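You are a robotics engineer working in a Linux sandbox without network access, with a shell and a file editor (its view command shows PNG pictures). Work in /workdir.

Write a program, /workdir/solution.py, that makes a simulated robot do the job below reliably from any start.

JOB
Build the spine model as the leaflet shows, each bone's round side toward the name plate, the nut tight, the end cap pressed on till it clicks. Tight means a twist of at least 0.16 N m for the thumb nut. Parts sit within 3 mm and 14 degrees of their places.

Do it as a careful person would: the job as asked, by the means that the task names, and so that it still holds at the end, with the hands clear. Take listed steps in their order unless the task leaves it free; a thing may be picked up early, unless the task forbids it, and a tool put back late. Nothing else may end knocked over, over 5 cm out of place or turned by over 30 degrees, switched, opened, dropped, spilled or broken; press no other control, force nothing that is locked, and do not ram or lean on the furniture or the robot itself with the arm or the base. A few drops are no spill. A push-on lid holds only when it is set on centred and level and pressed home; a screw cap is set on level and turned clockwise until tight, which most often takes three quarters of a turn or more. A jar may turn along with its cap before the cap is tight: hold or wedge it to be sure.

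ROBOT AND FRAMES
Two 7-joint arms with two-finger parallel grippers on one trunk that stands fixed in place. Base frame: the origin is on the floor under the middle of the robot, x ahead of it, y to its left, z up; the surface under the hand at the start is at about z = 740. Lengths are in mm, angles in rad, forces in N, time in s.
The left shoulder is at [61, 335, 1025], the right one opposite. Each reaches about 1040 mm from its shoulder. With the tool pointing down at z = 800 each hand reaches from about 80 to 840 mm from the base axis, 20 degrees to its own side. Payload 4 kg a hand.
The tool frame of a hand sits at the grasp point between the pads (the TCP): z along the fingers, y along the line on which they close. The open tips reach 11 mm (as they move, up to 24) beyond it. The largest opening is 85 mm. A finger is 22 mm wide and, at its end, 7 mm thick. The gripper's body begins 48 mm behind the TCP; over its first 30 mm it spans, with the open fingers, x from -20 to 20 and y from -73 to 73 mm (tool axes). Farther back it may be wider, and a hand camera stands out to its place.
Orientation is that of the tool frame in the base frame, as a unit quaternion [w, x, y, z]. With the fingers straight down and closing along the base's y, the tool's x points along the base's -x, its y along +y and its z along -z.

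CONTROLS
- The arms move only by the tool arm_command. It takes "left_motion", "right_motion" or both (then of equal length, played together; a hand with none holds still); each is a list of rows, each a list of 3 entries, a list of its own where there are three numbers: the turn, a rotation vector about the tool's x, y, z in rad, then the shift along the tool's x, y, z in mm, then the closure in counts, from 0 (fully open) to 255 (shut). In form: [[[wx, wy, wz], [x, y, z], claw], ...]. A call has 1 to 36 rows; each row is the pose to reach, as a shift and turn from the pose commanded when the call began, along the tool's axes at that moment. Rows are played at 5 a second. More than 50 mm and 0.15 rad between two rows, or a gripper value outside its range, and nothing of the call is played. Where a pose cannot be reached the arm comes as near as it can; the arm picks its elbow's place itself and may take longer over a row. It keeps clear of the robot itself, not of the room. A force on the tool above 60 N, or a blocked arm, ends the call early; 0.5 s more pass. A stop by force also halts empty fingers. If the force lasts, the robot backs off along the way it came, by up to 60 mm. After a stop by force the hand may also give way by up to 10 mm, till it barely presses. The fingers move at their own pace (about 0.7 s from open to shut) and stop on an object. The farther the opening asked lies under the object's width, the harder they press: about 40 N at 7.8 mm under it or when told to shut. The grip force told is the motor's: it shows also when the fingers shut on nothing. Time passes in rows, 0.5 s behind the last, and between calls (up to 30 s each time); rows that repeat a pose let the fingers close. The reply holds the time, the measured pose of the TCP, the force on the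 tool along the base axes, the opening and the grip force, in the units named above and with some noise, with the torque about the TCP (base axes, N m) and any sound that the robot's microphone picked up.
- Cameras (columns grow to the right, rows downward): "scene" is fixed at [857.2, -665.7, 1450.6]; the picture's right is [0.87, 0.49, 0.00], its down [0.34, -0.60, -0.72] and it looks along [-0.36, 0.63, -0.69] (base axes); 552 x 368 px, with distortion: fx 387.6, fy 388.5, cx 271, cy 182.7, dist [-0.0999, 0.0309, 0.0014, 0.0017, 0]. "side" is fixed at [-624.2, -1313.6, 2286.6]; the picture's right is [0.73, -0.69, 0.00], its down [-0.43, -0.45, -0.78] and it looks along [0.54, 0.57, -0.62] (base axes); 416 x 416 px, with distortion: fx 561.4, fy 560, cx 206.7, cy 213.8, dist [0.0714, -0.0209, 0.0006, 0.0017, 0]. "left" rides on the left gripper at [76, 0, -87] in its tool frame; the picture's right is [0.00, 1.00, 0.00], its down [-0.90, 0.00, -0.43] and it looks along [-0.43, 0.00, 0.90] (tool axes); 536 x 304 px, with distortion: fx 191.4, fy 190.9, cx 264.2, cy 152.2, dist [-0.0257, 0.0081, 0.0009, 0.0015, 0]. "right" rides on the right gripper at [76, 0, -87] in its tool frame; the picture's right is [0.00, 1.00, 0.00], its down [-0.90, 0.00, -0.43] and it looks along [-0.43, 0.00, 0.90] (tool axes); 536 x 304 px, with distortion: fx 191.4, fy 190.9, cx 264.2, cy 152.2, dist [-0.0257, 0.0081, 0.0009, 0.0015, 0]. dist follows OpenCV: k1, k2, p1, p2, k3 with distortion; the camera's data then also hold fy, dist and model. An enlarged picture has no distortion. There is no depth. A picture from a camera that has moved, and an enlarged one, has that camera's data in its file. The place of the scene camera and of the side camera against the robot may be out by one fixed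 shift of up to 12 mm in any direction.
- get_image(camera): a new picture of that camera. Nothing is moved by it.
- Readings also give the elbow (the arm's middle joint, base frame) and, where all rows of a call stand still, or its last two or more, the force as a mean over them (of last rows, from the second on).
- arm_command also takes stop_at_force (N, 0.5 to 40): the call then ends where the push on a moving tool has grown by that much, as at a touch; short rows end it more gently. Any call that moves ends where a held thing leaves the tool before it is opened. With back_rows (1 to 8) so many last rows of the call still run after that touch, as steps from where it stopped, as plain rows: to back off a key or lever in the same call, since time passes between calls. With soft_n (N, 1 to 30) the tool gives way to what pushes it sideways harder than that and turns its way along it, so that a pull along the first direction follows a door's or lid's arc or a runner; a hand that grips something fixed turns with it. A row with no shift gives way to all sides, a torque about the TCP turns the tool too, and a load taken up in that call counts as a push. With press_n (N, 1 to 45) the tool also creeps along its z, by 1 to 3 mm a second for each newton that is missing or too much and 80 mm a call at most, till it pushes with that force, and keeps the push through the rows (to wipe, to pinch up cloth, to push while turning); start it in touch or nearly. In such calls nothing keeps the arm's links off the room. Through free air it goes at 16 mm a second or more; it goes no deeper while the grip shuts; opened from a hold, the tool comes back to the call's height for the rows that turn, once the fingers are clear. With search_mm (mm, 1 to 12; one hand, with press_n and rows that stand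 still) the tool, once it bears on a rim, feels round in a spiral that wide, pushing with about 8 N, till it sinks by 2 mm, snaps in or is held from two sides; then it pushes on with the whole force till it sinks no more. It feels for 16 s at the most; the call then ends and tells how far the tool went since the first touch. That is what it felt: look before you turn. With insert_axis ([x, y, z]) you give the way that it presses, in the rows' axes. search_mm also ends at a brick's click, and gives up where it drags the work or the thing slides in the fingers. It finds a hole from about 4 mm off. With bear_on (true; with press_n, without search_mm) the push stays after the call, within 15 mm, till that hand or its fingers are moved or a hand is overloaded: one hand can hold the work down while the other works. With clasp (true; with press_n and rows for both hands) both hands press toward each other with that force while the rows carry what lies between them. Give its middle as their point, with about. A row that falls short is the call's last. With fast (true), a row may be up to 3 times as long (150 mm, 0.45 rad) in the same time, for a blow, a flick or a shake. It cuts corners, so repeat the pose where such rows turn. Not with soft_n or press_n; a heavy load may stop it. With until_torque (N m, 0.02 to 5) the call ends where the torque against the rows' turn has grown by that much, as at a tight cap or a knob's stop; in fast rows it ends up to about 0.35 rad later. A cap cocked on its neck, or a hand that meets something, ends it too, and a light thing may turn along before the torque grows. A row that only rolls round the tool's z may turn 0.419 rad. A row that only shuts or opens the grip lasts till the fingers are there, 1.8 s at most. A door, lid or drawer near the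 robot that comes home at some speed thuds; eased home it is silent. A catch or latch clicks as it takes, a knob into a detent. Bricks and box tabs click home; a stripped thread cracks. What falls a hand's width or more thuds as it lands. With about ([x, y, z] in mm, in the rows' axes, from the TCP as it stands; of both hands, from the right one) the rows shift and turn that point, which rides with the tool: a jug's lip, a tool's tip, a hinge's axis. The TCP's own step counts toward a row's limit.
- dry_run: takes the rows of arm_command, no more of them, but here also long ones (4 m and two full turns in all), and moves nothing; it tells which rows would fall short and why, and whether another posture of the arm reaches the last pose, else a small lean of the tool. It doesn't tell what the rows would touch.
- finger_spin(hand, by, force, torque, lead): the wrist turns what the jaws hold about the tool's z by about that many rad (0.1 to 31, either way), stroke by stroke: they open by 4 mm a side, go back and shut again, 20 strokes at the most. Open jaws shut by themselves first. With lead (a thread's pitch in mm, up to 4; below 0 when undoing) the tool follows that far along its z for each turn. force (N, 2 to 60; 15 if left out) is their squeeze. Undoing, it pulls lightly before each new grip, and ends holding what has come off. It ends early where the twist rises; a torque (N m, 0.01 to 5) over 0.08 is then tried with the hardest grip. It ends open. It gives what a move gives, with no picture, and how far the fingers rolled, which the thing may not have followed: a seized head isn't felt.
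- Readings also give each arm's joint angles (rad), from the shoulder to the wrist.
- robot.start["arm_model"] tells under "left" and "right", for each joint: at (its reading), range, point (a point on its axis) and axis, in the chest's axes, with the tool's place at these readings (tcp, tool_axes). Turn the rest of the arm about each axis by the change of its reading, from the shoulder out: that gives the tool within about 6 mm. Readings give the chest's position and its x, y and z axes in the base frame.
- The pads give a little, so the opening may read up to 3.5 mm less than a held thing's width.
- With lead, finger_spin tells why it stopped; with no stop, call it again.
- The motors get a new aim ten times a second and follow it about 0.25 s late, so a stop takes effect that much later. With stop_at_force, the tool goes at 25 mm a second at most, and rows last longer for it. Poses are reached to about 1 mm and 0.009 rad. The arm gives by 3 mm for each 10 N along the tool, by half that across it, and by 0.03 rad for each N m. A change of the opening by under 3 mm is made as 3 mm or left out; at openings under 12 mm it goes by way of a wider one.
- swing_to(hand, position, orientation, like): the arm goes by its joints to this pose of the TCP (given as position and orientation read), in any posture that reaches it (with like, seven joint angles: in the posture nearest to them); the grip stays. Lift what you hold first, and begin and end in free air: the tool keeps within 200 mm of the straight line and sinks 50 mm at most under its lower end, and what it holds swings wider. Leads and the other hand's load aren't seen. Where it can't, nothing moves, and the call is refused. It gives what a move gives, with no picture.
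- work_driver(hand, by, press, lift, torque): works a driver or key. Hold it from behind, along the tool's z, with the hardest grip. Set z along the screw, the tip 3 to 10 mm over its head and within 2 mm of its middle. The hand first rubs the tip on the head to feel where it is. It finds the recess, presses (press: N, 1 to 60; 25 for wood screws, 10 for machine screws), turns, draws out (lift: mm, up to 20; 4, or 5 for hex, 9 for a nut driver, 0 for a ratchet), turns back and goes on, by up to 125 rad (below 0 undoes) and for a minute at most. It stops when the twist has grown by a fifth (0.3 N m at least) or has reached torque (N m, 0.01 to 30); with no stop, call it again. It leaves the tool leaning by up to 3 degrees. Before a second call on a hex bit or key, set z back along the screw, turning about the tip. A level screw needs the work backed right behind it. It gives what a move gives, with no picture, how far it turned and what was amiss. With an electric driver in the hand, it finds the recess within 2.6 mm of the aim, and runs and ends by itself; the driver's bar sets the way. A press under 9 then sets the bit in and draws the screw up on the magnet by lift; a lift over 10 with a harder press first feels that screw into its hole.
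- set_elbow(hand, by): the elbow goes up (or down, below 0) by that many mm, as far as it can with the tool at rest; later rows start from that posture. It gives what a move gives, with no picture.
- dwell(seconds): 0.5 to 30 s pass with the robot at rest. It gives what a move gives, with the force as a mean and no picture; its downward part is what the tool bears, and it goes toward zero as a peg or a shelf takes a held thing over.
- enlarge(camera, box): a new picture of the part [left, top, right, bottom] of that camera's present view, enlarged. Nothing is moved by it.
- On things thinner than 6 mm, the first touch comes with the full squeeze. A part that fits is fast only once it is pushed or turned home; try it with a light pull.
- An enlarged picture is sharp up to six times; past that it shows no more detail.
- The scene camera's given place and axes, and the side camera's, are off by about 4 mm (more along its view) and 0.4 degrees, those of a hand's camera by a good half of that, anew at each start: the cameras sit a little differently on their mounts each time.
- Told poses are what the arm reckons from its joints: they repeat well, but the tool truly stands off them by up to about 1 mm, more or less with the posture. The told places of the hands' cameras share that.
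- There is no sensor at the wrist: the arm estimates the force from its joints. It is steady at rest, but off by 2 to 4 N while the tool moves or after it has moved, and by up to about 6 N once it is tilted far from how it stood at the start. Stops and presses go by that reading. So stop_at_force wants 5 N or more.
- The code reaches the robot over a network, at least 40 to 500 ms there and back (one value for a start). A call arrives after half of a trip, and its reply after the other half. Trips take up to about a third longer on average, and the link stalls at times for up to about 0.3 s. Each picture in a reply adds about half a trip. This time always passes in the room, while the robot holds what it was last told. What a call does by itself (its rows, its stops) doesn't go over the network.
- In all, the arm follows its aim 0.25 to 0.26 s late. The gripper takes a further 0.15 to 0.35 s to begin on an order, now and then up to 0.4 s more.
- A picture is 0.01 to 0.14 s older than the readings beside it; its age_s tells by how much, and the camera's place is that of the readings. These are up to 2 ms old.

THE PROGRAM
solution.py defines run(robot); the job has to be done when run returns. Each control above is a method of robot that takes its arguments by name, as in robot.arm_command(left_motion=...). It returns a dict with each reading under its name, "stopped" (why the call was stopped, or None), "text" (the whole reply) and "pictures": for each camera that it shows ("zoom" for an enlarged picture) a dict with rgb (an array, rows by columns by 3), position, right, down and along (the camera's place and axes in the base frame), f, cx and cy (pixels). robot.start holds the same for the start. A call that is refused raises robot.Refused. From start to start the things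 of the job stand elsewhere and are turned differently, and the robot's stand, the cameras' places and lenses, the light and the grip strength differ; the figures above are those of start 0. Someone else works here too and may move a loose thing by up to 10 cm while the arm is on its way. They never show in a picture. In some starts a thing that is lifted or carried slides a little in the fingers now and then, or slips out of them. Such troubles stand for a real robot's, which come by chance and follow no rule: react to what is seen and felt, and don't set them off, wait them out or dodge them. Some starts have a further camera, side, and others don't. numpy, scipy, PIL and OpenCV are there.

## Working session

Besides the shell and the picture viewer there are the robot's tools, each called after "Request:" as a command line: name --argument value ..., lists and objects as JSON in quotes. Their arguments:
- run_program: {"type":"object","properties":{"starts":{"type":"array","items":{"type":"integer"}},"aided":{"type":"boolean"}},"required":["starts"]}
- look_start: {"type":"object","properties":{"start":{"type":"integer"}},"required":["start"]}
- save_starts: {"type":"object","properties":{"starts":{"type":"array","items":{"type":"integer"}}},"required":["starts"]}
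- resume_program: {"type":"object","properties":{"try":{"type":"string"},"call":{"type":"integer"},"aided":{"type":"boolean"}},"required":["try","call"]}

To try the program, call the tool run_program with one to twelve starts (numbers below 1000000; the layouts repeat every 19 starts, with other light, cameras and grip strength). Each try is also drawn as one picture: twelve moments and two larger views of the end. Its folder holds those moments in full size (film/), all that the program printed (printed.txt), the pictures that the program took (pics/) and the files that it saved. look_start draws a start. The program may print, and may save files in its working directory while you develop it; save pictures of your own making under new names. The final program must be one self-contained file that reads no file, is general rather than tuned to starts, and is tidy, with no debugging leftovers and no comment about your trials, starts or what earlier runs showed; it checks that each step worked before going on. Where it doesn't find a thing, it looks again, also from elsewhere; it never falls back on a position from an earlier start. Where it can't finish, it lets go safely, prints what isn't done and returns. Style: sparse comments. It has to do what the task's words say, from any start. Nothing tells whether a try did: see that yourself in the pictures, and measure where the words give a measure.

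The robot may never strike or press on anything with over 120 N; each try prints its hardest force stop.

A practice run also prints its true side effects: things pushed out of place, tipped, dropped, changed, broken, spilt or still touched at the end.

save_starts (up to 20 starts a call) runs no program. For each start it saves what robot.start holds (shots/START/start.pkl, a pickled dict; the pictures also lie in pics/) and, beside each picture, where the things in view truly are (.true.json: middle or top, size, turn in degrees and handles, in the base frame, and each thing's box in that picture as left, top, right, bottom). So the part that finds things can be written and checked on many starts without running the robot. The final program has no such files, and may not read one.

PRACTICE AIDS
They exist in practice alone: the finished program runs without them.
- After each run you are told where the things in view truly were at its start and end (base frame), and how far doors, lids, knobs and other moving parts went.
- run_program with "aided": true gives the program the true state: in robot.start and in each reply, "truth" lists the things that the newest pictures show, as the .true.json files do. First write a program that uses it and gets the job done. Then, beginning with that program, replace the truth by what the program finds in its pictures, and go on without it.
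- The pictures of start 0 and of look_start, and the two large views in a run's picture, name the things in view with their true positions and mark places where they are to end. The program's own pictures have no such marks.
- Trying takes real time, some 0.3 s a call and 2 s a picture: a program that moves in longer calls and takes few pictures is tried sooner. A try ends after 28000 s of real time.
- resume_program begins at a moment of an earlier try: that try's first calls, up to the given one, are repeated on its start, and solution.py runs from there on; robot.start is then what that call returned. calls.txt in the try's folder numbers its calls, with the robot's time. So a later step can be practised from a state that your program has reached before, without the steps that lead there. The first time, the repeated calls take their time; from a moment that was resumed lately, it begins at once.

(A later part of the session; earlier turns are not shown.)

```bash
cd /workdir && cat src/c_shapes* src/d_arm*
```

```text
# ---------------------------------------------------------------- shapes
# A part's frame sits on its top face in the middle of the hole, x away from the round side.
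# An edge is a point, its tangent, how far the body bulges beside it, and the two faces that meet there.

ROD_LENGTH, THREAD_LENGTH, BASE_HEIGHT, BOARD_HEIGHT, RIM_HEIGHT = 273.0, 36.0, 14.0, 9.0, 11.0
# The middle between the pads, the approach, the width, how far the tips go below that middle,
# whether the hand may slant much, and how much worse than the best hold this is.
Hold = namedtuple("Hold", "middle azimuth width depth slants cost", defaults=[True, 0.0])
IVORY, SHADOW = (5.4, 0.05, 0.2), (4.0, 0.2, 0.35)


def oval(a, b, power=2.3, corners=16):
    t = np.arange(corners) * 2 * np.pi / corners
    d = np.c_[np.cos(t), np.sin(t)]
    return np.sign(d) * np.abs(d) ** (2 / power) * [a, b]


def circle(radius):
    return oval(radius, radius, 2, 24 if radius > 4 else 12)


def oblong(a, b, x=0.0, y=0.0):
    return np.array([[a, b], [-a, b], [-a, -b], [a, -b]]) + [x, y]


def rim(corners, z, each=1, face=1, hole=False, rounding=0.0):
    """The edges round a level face that looks up (1) or down (-1), or round a hole in it."""
    edges = []
    for a, b in zip(corners, np.roll(corners, -1, 0)):
        along = np.r_[unit(b - a), 0]
        out = np.cross(along, UP)
        edges += [[[*(a + k * (b - a)), z] - rounding * out, along, rounding * out, face * UP, face * UP if hole else out]
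                  for k in np.linspace(0, 1, each + 2)[1:-1]]
    return np.array(edges)


def peg(a, b, radii, count, round_end=True, face=0):
    """The outline of a round peg from a to b, or of the upper (1) or lower (-1) side of a blade."""
    a, b = np.array(a, float), np.array(b, float)
    along = unit(b - a)
    side = unit(np.cross(along, [0.01, 0.003, 1]))
    edges = [(a + k * (b - a), along, s * side * np.interp(k, [0, 1], radii))
             for k in np.linspace(0, 1, count) for s in (1, -1)]
    if round_end:
        edges += [(b, side * np.cos(w) - along * np.sin(w), radii[1] * (along * np.cos(w) + side * np.sin(w)))
                  for w in (-0.8, 0, 0.8)]
    return np.array([[*e, -face * e[2], -face * e[2]] for e in edges])


def drum(radius, top, bottom):
    return np.vstack([rim(circle(radius), top), rim(circle(radius), bottom, face=-1),
                      peg([0, 0, top - 1.5], [0, 0, bottom + 1.5], (radius, radius), 4, False)])


def mirrored(edges):
    return np.vstack([edges, edges * [1, -1, 1]])


def paint(colour, tolerance, *spots):
    """Spots with their log brightness, red-green and green-blue."""
    return [[*spot, *colour, *tolerance] for spot in spots]


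def ring_of(radius, z, count=4):
    return [(*p, z) for p in oval(radius, radius, 2, count)]


class Shape:
    """What a thing looks like, the room it takes and where it can be gripped.

    blocks: x, y, half length along x and y, rounding, top.
    turns: in how many ways it fits on the rod. leans: at which angles it may be found lying.
    core: the half axes of a ball-like body that hides the edges behind it.
    """

    def __init__(self, name, edges, spots=(), height=0.0, blocks=((0,) * 6,), holds=(), turns=1, leans=(0,),
                 core=None):
        self.name, self.height, self.blocks, self.holds, self.core = name, height, blocks, holds, core
        self.turns, self.leans = turns, np.radians(leans)
        self.points, self.tangents, self.bulges, *self.faces = np.vstack(edges).astype(np.float32).transpose(1, 0, 2)
        self.spots, self.colours, self.tolerances = np.array(spots, np.float32).reshape(-1, 3, 3).transpose(1, 0, 2)
        self.balls = np.array([[x + k * a, y + k * b, (top - height) / 2, np.hypot(r, (top + height) / 2)]
                               for x, y, a, b, r, top in blocks for k in ((-1, 0, 1) if a + b else (0,))])
        x, y, a, b, r, _ = np.transpose(blocks)
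        front, back = (x - a - r).min(), (x + a + r).max()
        self.middle = np.array([(front + back) / 2, 0, -height / 2])
        self.radius = max((back - front) / 2, (b + r).max())
        self.small = self.radius < 20

    def hidden(self, rays):
        core = np.float32(self.core)
        points = (self.points + np.float32([0, 0, self.height / 2])) / core
        past = (points * unit(rays / core)).sum(-1)
        return (past > 0.4) & (norm(points) ** 2 - past ** 2 < 1)

    def lowest(self, pose):
        return min(apply(pose, [x + k * a, y + k * b, z])[2] - r * np.sin(lean_of(pose))
                   for x, y, a, b, r, top in self.blocks[:1] for z in (top, -self.height) for k in (1, -1))

    def resting(self, R):
        """Turned like this, with its middle over the origin and its lowest point at that height."""
        return frame([*(-R @ self.middle)[:2], -self.lowest(frame(R=R))], R)

    def rests(self, lean):
        """Resting poses at this lean, turned all the way round."""
        return turns(24 if not self.small else 12 if 0 < lean < 3 else 1) @ self.resting(rot([0, lean, 0]))

    def prisms(self, pose):
        """The thing in this pose as upright obstacles."""
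        tip, found = np.sin(lean_of(pose)), []
        for x, y, a, b, r, top in self.blocks:
            ends = apply(pose, [[x + k * a, y + k * b, z] for z in (top, -self.height) for k in (1, -1)])
            run = (ends[0] - ends[1])[:2] / 2
            found.append([*ends.mean(0)[:2], np.arctan2(run[1], run[0]), norm(run), 0,
                          r + tip * (top + self.height) / 2, ends[:, 2].max() + tip * r])
        return found


def vertebra(colour, tint, a, b, span):
    """a and b: half the body's depth and width; span: how far the side processes reach."""
    knob = np.array([a + 18.5, 0.52 * b + 4.4, 0.4])
    edges = [rim(oval(a, b), -1.3, 2), rim(oblong(4.3, 4.3), 0, 4, hole=True),
             rim(oval(a, b), -23.7, 2, -1), rim(oblong(4.3, 4.3), -25, 4, -1, hole=True),
             mirrored(peg([a + 10.3, span - 20, -7.6], [a + 13.1, span - 2.7, -6.3], (4, 2.7), 6)),
             mirrored(peg(knob - [3, 1, 6], knob, (4.2, 4.2), 2)),
             *(peg([a + 28, 0, z], [a + 41.8, 0, z], (3.9, 3.9), 4, face=f) for z, f in ((-10.8, 1), (-17, -1)))]
    spots = (paint(IVORY, (0.25, 0.1, 0.12), *ring_of(10, 0)) + paint(SHADOW, (0.7, 0.3, 0.3), (0, 0, 0))
             + paint(np.add(IVORY, tint), (0.4, 0.3, 0.3), (a + 35, 0, -12), (a + 41, 0, -12),
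                     *((a + 12.5, s * (span - d), -6.5) for s in (1, -1) for d in (4, 8))))
    blocks = [(0, 0, 0, b - a + 1, a, 0), (a + 12, 0, 0, span - 4, 4.5, -3), (a + 12, 0, 0, 6, 13, -2),
              (knob[0], 0, 0, knob[1], 4.5, 5), (a + 32, 0, 10, 0, 4.5, -6)]
    holds = [Hold((0, 0, z), azimuth, 2 * b - 0.6, depth, azimuth == 0, cost + azimuth / 4)
             for z, depth, cost in ((-12, 11, 0), (-6, 5, 1.4)) for azimuth in (0, np.pi)]
    return Shape(f"{colour}-tipped vertebra", edges, spots, 25.0, blocks, holds, core=(a + 1, b + 1, 16))


def all_round(z, width, depth):
    return [Hold((0, 0, z), azimuth, width, depth) for azimuth in np.arange(24) * np.pi / 12]


SACRUM = Shape(
    "sacrum",
    [rim(oval(18.2, 25.5), -0.7, 2), rim(oblong(4.3, 4.3), 0, 4, hole=True),
     mirrored(peg([3.7, 29, -18], [3.8, 38, -14.4], (13.8, 13.4), 4)),
     mirrored(peg([22.2, 15.2, -7.9], [28.2, 17, -2.2], (4.4, 4.4), 3))],
    paint(IVORY, (0.25, 0.1, 0.12), *ring_of(11, 0), (27, 16.5, -2), (27, -16.5, -2),
          *((4, y, -10) for y in (-44, -33, 33, 44))) + paint(SHADOW, (0.6, 0.3, 0.3), (0, 0, 0), (1, 1, 0)),
    59.5, [(0, 0, 0, 8, 18.5, 0), (4, 0, 0, 37, 15.5, -4), (26, 0, 0, 16.5, 7, 3)],
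    [Hold((4, 35 * wing, -17), way * np.pi / 2, 29.6, 12, way != wing)
     for wing in (-1, 1) for way in (-1, 1)])
DISC = Shape(
    "disc", [rim(oval(17.0, 23.5), -4.3, 2, rounding=7), rim(oblong(4.3, 4.3), 0, 4, hole=True)],
    paint((5.3, -0.24, -0.12), (0.3, 0.13, 0.13), *ring_of(10, 0), (0, 17, 0), (0, -17, 0)),
    9.0, [(0, 0, 0, 7, 17.3, 0)],
    [Hold((0, 0, -4.5), k * np.pi / 6, 2 * (oval(17, 23.5) @ yawed(k * np.pi / 6)[:2, 1]).max(), 3.7,
          k % 3 == 0, 1.0 if k % 3 else 0.0) for k in range(12)], turns=2)
VERTEBRAE = [vertebra("red", (-0.55, 1.1, -0.05), 17.6, 25.7, 43.2),
             vertebra("yellow", (-0.3, 0.15, 1.1), 17.1, 24.6, 41.4),
             vertebra("green", (-0.55, -0.7, 0.5), 16.6, 23.5, 44.1),
             vertebra("blue", (-0.45, -0.45, -0.8), 16.1, 22.1, 39.6),
             vertebra("purple", (-0.45, 0.5, -1.05), 15.5, 20.5, 35.0)]
COLLAR = Shape(
    "steel collar", [drum(11, 0, -9), rim(circle(3.3), 0, hole=True)],
    paint((5.2, 0.05, 0.05), (0.5, 0.15, 0.2), *ring_of(7.3, 0)),
    9.0, [(0, 0, 0, 0, 11, 0)], all_round(-4.5, 22, 3.7), turns=12, leans=(0, 45, 90))
NUT = Shape(
    "thumb nut", [drum(14.8, 0, -10), rim(circle(3), 0, hole=True), rim(circle(7.5), -13, face=-1, hole=True),
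                  rim(circle(3), -13, face=-1, hole=True)],
    paint((4.8, 0.4, 1.4), (0.5, 0.25, 0.5), *ring_of(10.5, -2)),
    13.0, [(0, 0, 0, 0, 15, 0)], all_round(-5, 29.5, 6), turns=12, leans=(0, 45, 90, 135, 180))
CAP = Shape(
    "end cap", [drum(7, -3, -16), rim(circle(4.3), 0), rim(circle(2.9), -16, face=-1, hole=True)],
    paint((4.2, 0, 0), (0.45, 0.2, 0.2), (0, 0, -2), (0, 0, -13), *ring_of(4, -8)),
    16.0, [(0, 0, 0, 0, 7, 0)], all_round(-8, 14, 5), turns=12, leans=(0, 90, 180))
ORDER = [SACRUM, *(shape for bone in VERTEBRAE for shape in (DISC, bone)), DISC, COLLAR, NUT, CAP]

STAND = Shape(
    "stand", [rim(oblong(65, 75, 8), 0, 14), rim(oblong(16, 65, -38), 0, 8, hole=True)],
    paint((4.4, 0, -0.05), (0.4, 0.15, 0.15), *((x, y, 0) for x in (-10, 25, 62) for y in (-62, -25, 25, 62)))
    + paint((5.2, 0.2, 0.7), (0.4, 0.25, 0.4), *((-46, y, 0) for y in (-58, -46, 46, 58))),
    BASE_HEIGHT, [(8, 0, 65, 75, 0, 0)])
BOARD = Shape("board", [mirrored(rim(oblong(150, 5.2, 0, 365), RIM_HEIGHT, 12, hole=True)),
                        *(peg([x, -350, 0], [x, 350, 0], (0, 0), 25, False) for x in (-150, 150))])
LEAFLET = Shape(
    "leaflet", [peg([0, -212, 2], [0, 212, 2], (0, 0), 30, False),
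                mirrored(peg([4, 212, 3], [44, 212, 72], (0, 0), 10, False))],
    paint((5.45, 0, 0), (0.2, 0.12, 0.15), *((x, y, 1.7 * x) for x in (14, 22) for y in (-50, -5, 60, 110, 195))))
PADS = Shape("finger pads", [mirrored(np.vstack([
    *(peg([11, y, -24], [11, y, 6], (0, 0), 8, False) for y in (44.1, 49.2)),
    peg([-11, 42.55, -24], [-11, 42.55, 6], (0, 0), 6, False), peg([-6, 42.55, 11.5], [6, 42.55, 11.5], (0, 0), 6, False),
    peg([11, 45, 8.2], [11, 48.5, 8.2], (0, 0), 4, False), peg([11, 45, -26], [11, 48.5, -26], (0, 0), 4, False)]))])


def rod_shape(bare):
    """The upper end of the rod, of which that length is bare; its frame is on the tip."""
    thread = min(bare, THREAD_LENGTH)
    edges = [rim(circle(2.2), 0), peg([0, 0, -2], [0, 0, 2 - thread], (2.9, 2.9), int(thread / 2), False)]
    if bare > THREAD_LENGTH + 15:
        edges += [peg([*p, -THREAD_LENGTH - 4], [*p, -min(bare, 80)], (0, 0), 3, False) for p in oblong(4, 4)]
    return Shape("rod", edges)


# ---------------------------------------------------------------- arms

OPEN = 85.0
CAMERA_AT = np.array([76.0, 0.0, -87.0])
CAMERA_AXES = np.array([[0, 1, 0], [-0.9026, 0, -0.4305], [-0.4305, 0, 0.9026]])
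HAND_BODY = np.array([[0, -20, -70, 23], [0, 20, -70, 23], [-43, 0, -95, 19], [-43, 0, -113, 19],
                      [82, 0, -100, 20], [55, 0, -115, 12], [0, 0, -125, 42], [58, -28, -155, 26],
                      [58, 28, -155, 26], [0, 0, -170, 45], [0, 0, -215, 46], [0, 0, -260, 50]], float)


def tip_reach(width):
    """How far the finger tips stand beyond the TCP at this opening."""
    return np.sqrt(57.15 ** 2 - (width / 2 - 5) ** 2) - 32.4


def claw_for(width):
    return int(np.interp(width, [0, 11, 25.1, 45.2, 65.4, OPEN], [255, 220, 180, 120, 60, 0]))


def hand_spheres(width):
    tip, w = tip_reach(width), width / 2
    finger = [[x, w + 3.5, tip - 3.5, 3.6] for x in (-7.5, 0, 7.5)]
    finger += [[x, w + 6, tip - z, 6.2] for x in (-5, 5) for z in (13, 26)] + [[0, w + 4, tip - 19, 8]]
    links = [[x, y, z, 12] for x in (-8, 8) for y, z in ((w + 14, tip - 46), (w / 2 + 37, tip / 2 - 60), (62, -66))]
    mirror = [1, -1, 1, 1]
    return np.vstack([finger, np.multiply(finger, mirror), links, np.multiply(links, mirror), HAND_BODY])


class Link:
    """The robot with its newest readings."""

    def __init__(self, robot):
        self.robot, self.now, self.heard = robot, robot.start, ""

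    def call(self, name, **args):
        try:
            self.now = getattr(self.robot, name)(**args)
        except self.robot.Refused as why:
            raise Refusal(f"{name} was refused: {why}") from None
        self.heard += str(self.now.get("heard", ""))
        return self.now


class Arm:
    def __init__(self, link, name):
        self.link, self.name, self.side = link, name, 1 if name == "left" else -1
        model, chest = link.now["arm_model"][name], np.array(link.now["chest position"])
        self.zero, (self.low, self.high) = np.array(model["at"]), np.array(model["range"]).T
        self.points, self.axes = np.array(model["point"]) + chest, unit(np.array(model["axis"]))
        self.tool = frame(model["tcp"] + chest, rot(rotvec(np.array(model["tool_axes"]).T)))
        self.cross = [np.cross(np.eye(3), a) for a in self.axes]
        self.aim, self.claw, self.resting = self.pose, 0, self.joints
        self.lens = link.now["pictures"][name]
        self.mount_error = np.zeros(3)
        self.load = np.zeros((0, 4))

    def read(self, what):
        return np.array(self.link.now[f"{self.name}_{what}"], float)

    @property
    def pose(self):
        return frame(self.read("position"), Rotation.from_quat(np.roll(self.read("orientation"), -1)).as_matrix())

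    @property
    def joints(self):
        return self.read("joint angles")

    @property
    def width(self):
        return float(self.read("grip_width"))

    @property
    def hand(self):
        return np.vstack([hand_spheres(self.width), self.load])

    def chain(self, q):
        """Tool place, tool axes, joint points and joint axes for a batch of postures."""
        turn = np.atleast_2d(q) - self.zero
        n = len(turn)
        R, t = np.tile(np.eye(3), (n, 1, 1)), np.zeros((n, 3))
        points, axes = np.empty((n, 7, 3)), np.empty((n, 7, 3))
        for j, K in enumerate(self.cross):
            points[:, j], axes[:, j] = R @ self.points[j] + t, R @ self.axes[j]
            a = turn[:, j, None, None]
            R = R @ (np.eye(3) + np.sin(a) * K + (1 - np.cos(a)) * (K @ K))
            t = points[:, j] - R @ self.points[j]
        return R @ self.tool[:3, 3] + t, R @ self.tool[:3, :3], points, axes

    def solve(self, T, q, rounds):
        """Postures near q that reach the poses T, and whether they do."""
        for _ in range(rounds):
            p, R, points, axes = self.chain(q)
            miss = np.hstack([(T[..., :3, 3] - p) / 300, rotvec(T[..., :3, :3] @ R.transpose(0, 2, 1))])
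            J = np.concatenate([np.cross(axes, p[:, None] - points) / 300, axes], 2)
            step = (J @ np.linalg.solve(J.transpose(0, 2, 1) @ J + 1e-3 * np.eye(6), miss[..., None]))[..., 0]
            q = q + step / np.maximum(1, np.abs(step).max(1) / 0.5)[:, None]
        return q, norm(miss) < 0.004

    def postures(self, T):
        """For each pose, postures with several elbow places and both wrist flips."""
        wrist = T[:, :3, 3] - 310 * T[:, :3, 2] - self.points[1]
        toward = -self.side * np.arctan2(wrist[:, 1], wrist[:, 0])
        seeds = [np.stack(np.broadcast_arrays(toward + 0.8 * swivel, 0.6, swivel, 1.5, 0, 1.0, 0), 1)
                 for swivel in (-1.3, -0.7, -0.2, 0.4)] + [np.tile(self.joints, (len(T), 1))]
        index = np.tile(np.arange(len(T)), len(seeds))
        q, _ = self.solve(T[index], np.vstack(seeds), 18)
        flipped = (q + [0, 0, 0, 0, np.pi, 0, np.pi]) * [1, 1, 1, 1, 1, -1, 1]
        index = np.tile(index, 2)
        q, reached = self.solve(T[index], wrap(np.vstack([q, flipped])), 3)
        keep = reached & (self.slack(q) > 0)
        return index[keep], q[keep]

    def slack(self, q):
        """How far postures stay from the joints' ends and from a stretched elbow."""
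        return np.minimum(q - self.low - [0, 0, 0, 0.2, 0, 0, 0], self.high - q).min(-1) - 0.08

    def spheres(self, q, hand):
        p, R, points, _ = self.chain(q)
        shoulder, elbow, wrist = points[:, 1:2], points[:, 3:4], points[:, 5:6]
        upper = shoulder + np.array([0.4, 0.7, 1.0])[:, None] * (elbow - shoulder)
        fore = elbow + np.linspace(0.125, 1, 8)[:, None] * (wrist - elbow)
        centres = np.concatenate([hand[:, :3] @ R.transpose(0, 2, 1) + p[:, None], upper, fore], 1)
        return centres, np.concatenate([hand[:, 3], [55, 55, 65, 60], np.full(6, 50), [58]])

    def move(self, T, step=45.0, rest=0, **options):
        """Goes straight to the pose T. Tells why it was stopped, if it was."""
        change = inv(self.aim) @ T
        shift, turn = change[:3, 3], rotvec(change[:3, :3])
        n = int(np.clip(np.ceil(max(norm(shift) / step, norm(turn) / 0.12)), 1, 36 - rest))
        rows = [[(turn * i / n).tolist(), (shift * i / n).tolist(), self.claw] for i in range(1, n + 1)]
        stopped = self.link.call("arm_command", **{f"{self.name}_motion": rows + rows[-1:] * rest}, **options)["stopped"]
        self.aim = self.pose if stopped else T
        return stopped

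    def is_at(self, T):
        distance, angle = apart(self.pose, T)
        return distance < 2.0 and angle < 0.025

    def go(self, T, step=45.0):
        """A straight move that has to arrive."""
        for attempt in range(4):
            if attempt > 1:
                self.aim = self.pose
            stopped = self.move(T, step, rest=min(attempt, 1))
            if stopped:
                raise Trouble(f"the {self.name} hand was stopped ({stopped})")
            if self.is_at(T):
                return
        raise Trouble(f"the {self.name} hand cannot get there")

    def feel(self, T, force, slow):
        """Goes toward T until it touches something, the last mm slowly. Tells whether it did."""
        way = T[:3, 3] - self.aim[:3, 3]
        if norm(way) > slow + 3 and self.move(shifted(T, -slow * unit(way)), 8, stop_at_force=force):
            return True
        return bool(self.move(T, 1.5, stop_at_force=force))

    def press(self, force):
        rows = [[[0, 0, 0], [0, 0, 0], self.claw]] * 10
        self.link.call("arm_command", **{f"{self.name}_motion": rows}, press_n=force,
                       insert_axis=(-self.pose[2, :3]).tolist())

    def spin(self, centre, by, torque):
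        """Screws down what stands under centre, beginning with the wrist well within its range."""
        for tool in self.chain(np.linspace(self.joints, [*self.joints[:6], 0.8], 3)[1:])[1]:
            self.go(frame(centre, plumb(tool)))
        stopped = self.link.call("finger_spin", hand=self.name, by=by, lead=1.0, torque=torque)["stopped"]
        self.aim, self.claw = self.pose, claw_for(self.width)
        return stopped

    def holds(self, width):
        return -4.5 < self.width - width < 3 and self.read("gripper_force") > 5

    def swing(self, q, T=None, halvings=3):
        """Goes to the posture q; with a load, the robot may take that only in shorter legs."""
        if T is None:
            p, R, _, _ = self.chain(q)
            T = frame(p[0], R[0])
        quaternion = np.roll(Rotation.from_matrix(T[:3, :3]).as_quat(), 1)
        try:
            reply = self.link.call("swing_to", hand=self.name, position=T[:3, 3].tolist(),
                                   orientation=quaternion.tolist(), like=q.tolist())
        except Refusal:
            if not halvings:
                raise
            self.swing((self.joints + q) / 2, None, halvings - 1)
            return self.swing(q, T, halvings - 1)
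        arrived = not reply["stopped"] and apart(self.pose, T)[0] < 3
        self.aim = T if arrived else self.pose
        if not arrived:
            raise Trouble(f"the {self.name} arm did not arrive ({reply['stopped']})")

    def set_width(self, width):
        if claw_for(width) != self.claw:
            self.claw = claw_for(width)
            self.move(self.aim, rest=2)

    def look(self, point, span):
        """An enlarged picture that shows about span mm around the point."""
        x, y, z = CAMERA_AXES @ (apply(inv(self.pose), point) - CAMERA_AT)
        size, f = np.array(self.lens["rgb"].shape[1::-1]), self.lens["f"]
        half = size / np.clip(size[1] * z / (f * span), 1.2, 6) / 2
        middle = np.clip([self.lens["cx"] + f * x / z, self.lens["cy"] + f * y / z], half, size - half)
        box = np.r_[middle - half, middle + half].tolist()
        picture = self.link.robot.enlarge(camera=self.name, box=box)["pictures"]["zoom"]
        tool_axes = np.array([picture[k] for k in ("right", "down", "along")]).T @ CAMERA_AXES
        return Shot(picture, self.pose[:3, 3] + tool_axes @ (CAMERA_AT + self.mount_error), z)

    def looks(self, poses, point, span):
        shots = []
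        for pose in poses:
            self.go(pose)
            shots.append(self.look(point, span))
        return shots

    def calibrate(self):
        """Finds how far the camera sits off its told place, from how it sees its own open fingers."""
        if not self.mount_error.any():
            pads = fit([self.look(apply(self.pose, [0, 0, -8]), 85)], PADS, self.pose, [2.5] * 3 + [0.003] * 3)
            if pads.score > 0.5:
                self.mount_error = -apply(inv(self.pose), pads.pose[:3, 3])
```

```bash
cd /workdir && cat src/e_plan* src/f_scene*
```

```text
# ---------------------------------------------------------------- planning

LEAST_ROOM, TRAVEL_ROOM = 0.5, 15.0


def free_room(centres, radii, prisms):
    """The gap of every sphere; the arm's links and the hand's body are given extra room."""
    radii = radii + np.where(radii > 44, 12.0, np.where(radii > 15, 3.0, 0.0))
    return np.concatenate([gaps(centres[i:i + 200], radii, prisms) for i in range(0, len(centres), 200)])


def hand_room(poses, hand, prisms):
    return free_room(hand[:, :3] @ poses[:, :3, :3].transpose(0, 2, 1) + poses[:, None, :3, 3], hand[:, 3], prisms)


class Planner:
    """Finds postures and ways that keep clear of the room, the parts and the other arm."""

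    def __init__(self, arms):
        self.arms = arms
        self.whim = 0.0  # chance added to the costs, so that a step that failed is done in another way

    def other(self, arm):
        return self.arms[1 - self.arms.index(arm)]

    def clearance(self, arm, q, prisms, hand):
        centres, radii = arm.spheres(q, hand)
        others, other_radii = self.other(arm).spheres(self.other(arm).resting, hand_spheres(OPEN))
        big, wide = radii > 15, other_radii > 11
        between_arms = norm(centres[:, big, None] - others[0, wide]) - radii[big, None] - other_radii[wide]
        tool = centres[:, :len(hand)]
        column = np.clip(tool, [*arm.points[0, :2], 0], arm.points[0] + 140 * UP)
        own = norm(tool - column) - hand[:, 3] - 75
        return np.minimum.reduce([free_room(centres, radii, prisms).min(1), between_arms.min((1, 2)) - 45, own.min(1)])

    def reach(self, arm, ways, prisms, hands, start=None):
        """For ways of equally many poses, with the hand as given for each: their costs and first postures."""
        ways = np.asarray(ways)
        costs, starts = np.full(len(ways), np.inf), np.zeros((len(ways), 7))
        index, tightness = np.arange(len(ways)), np.zeros(len(ways))
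        for k, hand in reversed(list(enumerate(hands))):
            room = hand_room(ways[index, k], hand, prisms)
            tightness[index] = np.maximum(tightness[index], (1 - room / np.where(hand[:, 3] > 10, 10, 3)).max(1))
            index = index[room.min(1) > LEAST_ROOM]
            if not len(index):
                return costs, starts
        which, first = arm.postures(ways[index, 0])
        index, q, slack = index[which], first, arm.slack(first)
        for k, hand in enumerate(hands):
            if len(q):
                q, reached = arm.solve(ways[index, k], q, 5)
                clear = reached & (self.clearance(arm, q, prisms, hand[hand[:, 3] > 15]) > LEAST_ROOM)
                slack = np.where(clear, np.minimum(slack, arm.slack(q)), -1)
                index, first, q, slack = (v[slack > 0] for v in (index, first, q, slack))
        if len(q):
            travel = np.abs(first - (arm.joints if start is None else start))
            elbow = arm.chain(first)[2][:, 3, 2]
            cost = (0.5 * travel.max(1) + 0.1 * travel.sum(1) + 4 * np.maximum(0, 0.25 - slack)
                    + np.maximum(0, 1250 - elbow) / 200 + 1.5 * tightness[index]
                    + RANDOM.uniform(0, self.whim, len(q)))
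            for i in np.argsort(-cost):
                costs[index[i]], starts[index[i]] = cost[i], first[i]
        return costs, starts

    def route(self, arm, goal, prisms, level):
        """Postures to pass on the way to the goal, if need be with the load kept level.

        The way may be narrow only near its two ends.
        """
        ends, hand = np.array([arm.joints, goal]), arm.hand
        places, (first, last), _, _ = arm.chain(ends)
        up = first[2]
        if level and last[2] @ up < 0.97:
            return None
        end_rooms = self.clearance(arm, ends, prisms, hand) - 1.5

        def passable(a, b):
            q = np.linspace(a, b, int(norm(b - a) / 0.025) + 3)
            p, R, _, _ = arm.chain(q)
            if level and (R[:, 2] @ up).min() < 0.95:
                return False
            needed = np.minimum(TRAVEL_ROOM, (end_rooms + 0.12 * norm(p[:, None] - places)).min(1))
            return all((self.clearance(arm, q[k], prisms, hand) >= needed[k]).all()
                       for k in (slice(len(q) // 8, None, len(q) // 4 + 1), slice(None)))

        if passable(*ends):
            return [goal]
        trees = [[[ends[0]]], [[goal]]]
        for attempt in range(600):
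            side = attempt % 2
            path = trees[side][RANDOM.integers(len(trees[side])) if attempt > 8 else 0]
            if attempt % 4 < 2:
                p, R, _, _ = arm.chain(path[-1])
                lift = RANDOM.uniform([-120, -120, 0], [60, 120, 1180 - min(p[0, 2], 1100)]) * RANDOM.uniform(0.2, 1)
                via = arm.solve(frame(p[0] + lift, R[0]), path[-1][None], 8)[0][0]
            else:
                via = path[-1] + RANDOM.uniform() * (ends[1 - side] - path[-1])
                via += RANDOM.normal(size=7) * RANDOM.uniform(0.1, 0.3 + attempt / 600)
                if level:
                    p, R, _, _ = arm.chain(via)
                    via = arm.solve(frame(p[0], levelled(R[0], up)), via[None], 6)[0][0]
            if arm.slack(via) < 0 or not passable(path[-1], via):
                continue
            trees[side].append(path + [via])
            for rest in sorted(trees[1 - side], key=lambda r: 0.3 * len(r) + norm(r[-1] - via))[:3]:
                if passable(via, rest[-1]):
                    whole = path + [via] + rest[::-1]
                    return self.shortened(whole[::-1] if side else whole, passable)
        return None

    @staticmethod
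    def shortened(path, passable):
        kept, at = [], 0
        while at < len(path) - 1:
            at = next((k for k in range(len(path) - 1, at + 1, -1) if passable(path[at], path[k])), at + 1)
            kept.append(path[at])
        return kept

    def travel(self, arm, goal, T, prisms):
        """Swings to the pose T in the posture goal, in legs short enough to be foreseen."""
        route = (len(arm.load) and self.route(arm, goal, prisms, True)) or self.route(arm, goal, prisms, False)
        if not route:
            raise Trouble(f"there is no clear way for the {arm.name} arm")
        legs, last = [], arm.joints
        for via in route:
            legs += list(np.linspace(last, via, int(np.abs(via - last).max()) + 2)[1:])
            last = via
        for q in legs[:-1]:
            arm.swing(q)
        arm.swing(goal, T)


# ---------------------------------------------------------------- the workplace

SURE = 0.35


class Thing:
    def __init__(self, shape, pose):
        self.shape, self.pose, self.failures = shape, pose, 0

    @property
    def middle(self):
        return apply(self.pose, self.shape.middle)


class Scene:
    """Where the stand, the board and the parts are."""

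    def __init__(self):
        self.stand = self.board = self.leaflet = None
        self.loose, self.stack, self.mirages = [], [], []

    @property
    def tip(self):
        return shifted(self.stand, ROD_LENGTH * UP)

    @property
    def stack_height(self):
        return sum(shape.height for shape in self.stack)

    def seat(self, shape):
        """Where the part comes to rest when it is put on the rod next."""
        height = {NUT: ROD_LENGTH - 5.5, CAP: ROD_LENGTH + 8.3}.get(shape, self.stack_height + shape.height)
        return shifted(self.stand, height * UP)

    def drop(self, shape):
        """How far the part goes down from where it meets the rod's tip."""
        return self.tip[2, 3] + shape.height - self.seat(shape)[2, 3]

    def floors(self):
        rims = [prism(self.board @ frame([0, y, 0]), (150, 5.5), self.board[2, 3] + RIM_HEIGHT)
                for y in (-365, 365)]
        return [prism(frame(), (3000, 3000), TABLE_Z), prism(self.board, (150, 370), self.board[2, 3]), *rims,
                prism(self.stand @ frame([8, 0, 0]), (65, 75), self.stand[2, 3])]

    def level(self, points, radius=0.0):
        """The highest ground within the radius of each point; within is all round if it is below zero."""
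        points = np.atleast_2d(points) * [1, 1, 0] - 1000 * UP
        return np.max([np.where(gaps(points, radius, [floor]) < 0, floor[-1], 0) for floor in self.floors()], 0)

    def prisms(self, without=None):
        """All obstacles: the post, the walls to the left and behind, the leaning leaflet, and the work."""
        found = [prism(frame(), (0, 0), 2500, 50)]
        if self.board is None:
            return found + [prism(frame([750, 0, 0]), (500, 900), 1050), prism(frame([1500, 0, 0]), (500, 900), 2500),
                            prism(frame([0, 1075, 0]), (2000, 500), 2500)]
        found += [prism(self.leaflet @ frame([200 + x, 0, 0]), (200, 220), TABLE_Z + z)
                  for x, z in ((-1, 24), (14, 50), (29, 85), (49, 130), (75, 190), (110, 280))]
        found += [prism(self.board @ frame([880, 0, 0]), (500, 2000), 2500),
                  prism(self.board @ frame([0, 1210, 0]), (2000, 500), 2500), prism(self.stand, (4, 4), self.tip[2, 3])]
        heights = np.cumsum([shape.height for shape in self.stack])
        things = [Thing(shape, shifted(self.stand, z * UP)) for shape, z in zip(self.stack, heights)] + self.loose
        return found + self.floors() + [p for t in things if t is not without for p in t.shape.prisms(t.pose)]

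    def find_stand(self, shots, near):
        z, found = TABLE_Z + BOARD_HEIGHT + BASE_HEIGHT, []
        for shot in shots:
            seeds = [frame(shot.eye + ray * (shot.eye[2] - z)) @ turn @ frame([-25, 0, 0])
                     for ray in shot.blobs(90, 3) for turn in turns(24)]
            if seeds:
                rough = fit([shot], STAND, seeds, [18, 18, 0, 0, 0, 0.12], 5000)
                found.append(fit([shot], STAND, rough.pose, [4, 4, 0, 0, 0, 0.04]) if rough.score > 0.1 else rough)
        best = max(found, key=lambda f: f.score, default=None)
        if best is None or best.score < SURE:
            raise Trouble("the stand is not to be seen")
        self.stand = fit(near, STAND, best.pose, [3, 3, 0, 0, 0, 0.03], 500).pose
        if self.board is None:
            board = fit(shots, BOARD, self.stand @ frame([58, 0, -BASE_HEIGHT]), [30, 30, 0, 0, 0, 0.02]).pose
            self.board = fit(near, BOARD, board, [3, 3, 0, 0, 0, 0.005], 500).pose
            self.find_leaflet(shots[:3])

    def find_leaflet(self, shots):
        found = [fit(shots, LEAFLET, self.board @ frame([190, y, -BOARD_HEIGHT]), [15, 30, 0, 0, 0, 0.06], 2500)
                 for y in range(-250, 401, 50)]
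        self.leaflet = max(found, key=lambda f: f.score * ((inv(self.board) @ f.pose)[0, 3] > 158)).pose

    def sightings(self, shot, shapes):
        holes = shot.blobs(8, 25)
        for shape in shapes:
            rays = shot.blobs(1.6 * shape.radius, 5, shape) if shape.small else holes
            ground = self.level(shot.eye + rays * (shot.eye[2] - TABLE_Z - shape.height - 5))
            rests = np.vstack([shape.rests(lean) for lean in shape.leans])
            marks = rests[:, :3] @ [*(shape.middle * shape.small), 1]
            seeds = np.tile(rests, (len(rays), 1, 1, 1))
            seeds[..., :2, 3] += (shot.eye + rays[:, None] * (shot.eye[2] - ground[:, None] - marks[:, 2])[..., None]
                                  - marks)[..., :2]
            seeds[..., 2, 3] += ground[:, None]
            if not len(seeds):
                continue
            scores = match([shot], shape, seeds.reshape(-1, 4, 4)).reshape(len(rays), -1)
            for i in np.argsort(-scores.max(1))[:2 if shape.radius > 30 else 8]:
                if shape.small or scores[i].max() > 0.12:
                    found = fit([shot], shape, seeds[i, np.argsort(-scores[i])[:8]], [2, 2, 1, 0.1, 0.1, 0.1], 400)
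                    yield found.score * shot.alone(shape, found.pose), Thing(shape, found.pose)

    def find_parts(self, shots):
        """Replaces what is known of the loose parts by what the pictures show."""
        wanted = ORDER[len(self.stack):]
        seen = [s for shot in shots for s in self.sightings(shot, dict.fromkeys(wanted)) if s[0] > 0.25]
        fixtures = self.floors()[2:]

        def rank(sighting):
            score, thing = sighting
            doubts = sum(m.shape is thing.shape and norm(m.middle - thing.middle) < 15 for m in self.mirages)
            doubts += gaps(thing.middle - 100 * UP, 4, fixtures) < 0
            return 0.3 * doubts - score - 0.3 * (thing.shape.radius > 30)

        self.loose = []
        for _, thing in sorted(seen, key=rank):
            taken = [prism(self.stand, (0, 0), 2000, 20), prism(self.leaflet @ frame([200, 0, 0]), (200, 212), 2000),
                     *(p for other in self.loose for p in other.shape.prisms(shifted(other.pose, 100 * UP)))]
            if thing.shape in wanted and gaps(thing.middle, 3, taken) > 0:
                wanted.remove(thing.shape)
                self.loose.append(thing)

    def measure(self, thing, shots):
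        """Takes the part's pose from near pictures. Tells whether they show it."""
        shape, seeds = thing.shape, [thing.pose]
        for rests in map(shape.rests, shape.leans if shape.small else ()):
            rests[:, :3, 3] = thing.middle - rests[:, :3, :3] @ shape.middle
            seeds.append(rests)
        best = max((fit(shots, shape, poses, [4, 4, 2.5, 0.15, 0.15, 0.12], 3000) for poses in seeds),
                   key=lambda found: found.snug + found.score)
        middle = apply(best.pose, shape.middle)
        low, high = (self.level(middle, reach)[0] for reach in (-shape.radius, shape.radius))
        ground = self.level(best.pose[:3, 3], 6)[0]
        if lean_of(best.pose) < 0.35 and shape.lowest(best.pose) < ground + 8:
            flat = shifted(shape.resting(levelled(best.pose)), [*middle[:2], ground])
            firm = fit(shots, shape, flat, [1.5, 1.5, 0, 0, 0, 0.04])
            if firm.snug > best.snug - 0.06 or lean_of(best.pose) < (0.12 if low == high else 0.06):
                best = firm
        rivals = [match(shots, other, best.pose[None])[0] for other in VERTEBRAE if shape in VERTEBRAE]
        if best.score * max(shot.alone(shape, best.pose) for shot in shots) < SURE or best.score < max(rivals, default=0):
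            return False
        thing.pose = shifted(best.pose, max(0, low - shape.lowest(best.pose)) * UP)
        return True

    def free_spots(self, thing):
        """Level places with room for the part, roomy and near ones first."""
        spots = np.array([[x, y, 0.0] for x in np.arange(330, 720, 30) for y in np.arange(-480, 481, 30)])
        spots = np.vstack([spots + self.board[1, 3] * np.array([0, 1, 0]), thing.middle])
        spots[:, 2] = self.level(spots, thing.shape.radius + 8)
        flat = spots[:, 2] == self.level(spots, -thing.shape.radius - 8)
        others = [p for p in self.prisms(thing) if p[-1] > self.board[2, 3] + 12 or p[5] > 0]
        room = gaps(spots - 100 * UP, thing.shape.radius, others)
        cost = norm((spots - thing.middle)[:, :2]) + 0.7 * np.abs(spots[:, 0] - 520) - 3 * np.minimum(room, 70)
        chosen = []
        for i in np.argsort(cost):
            if flat[i] and room[i] > 12 and all(norm(spots[i] - spot) > 70 for spot in chosen):
                chosen.append(spots[i])
        return chosen
```

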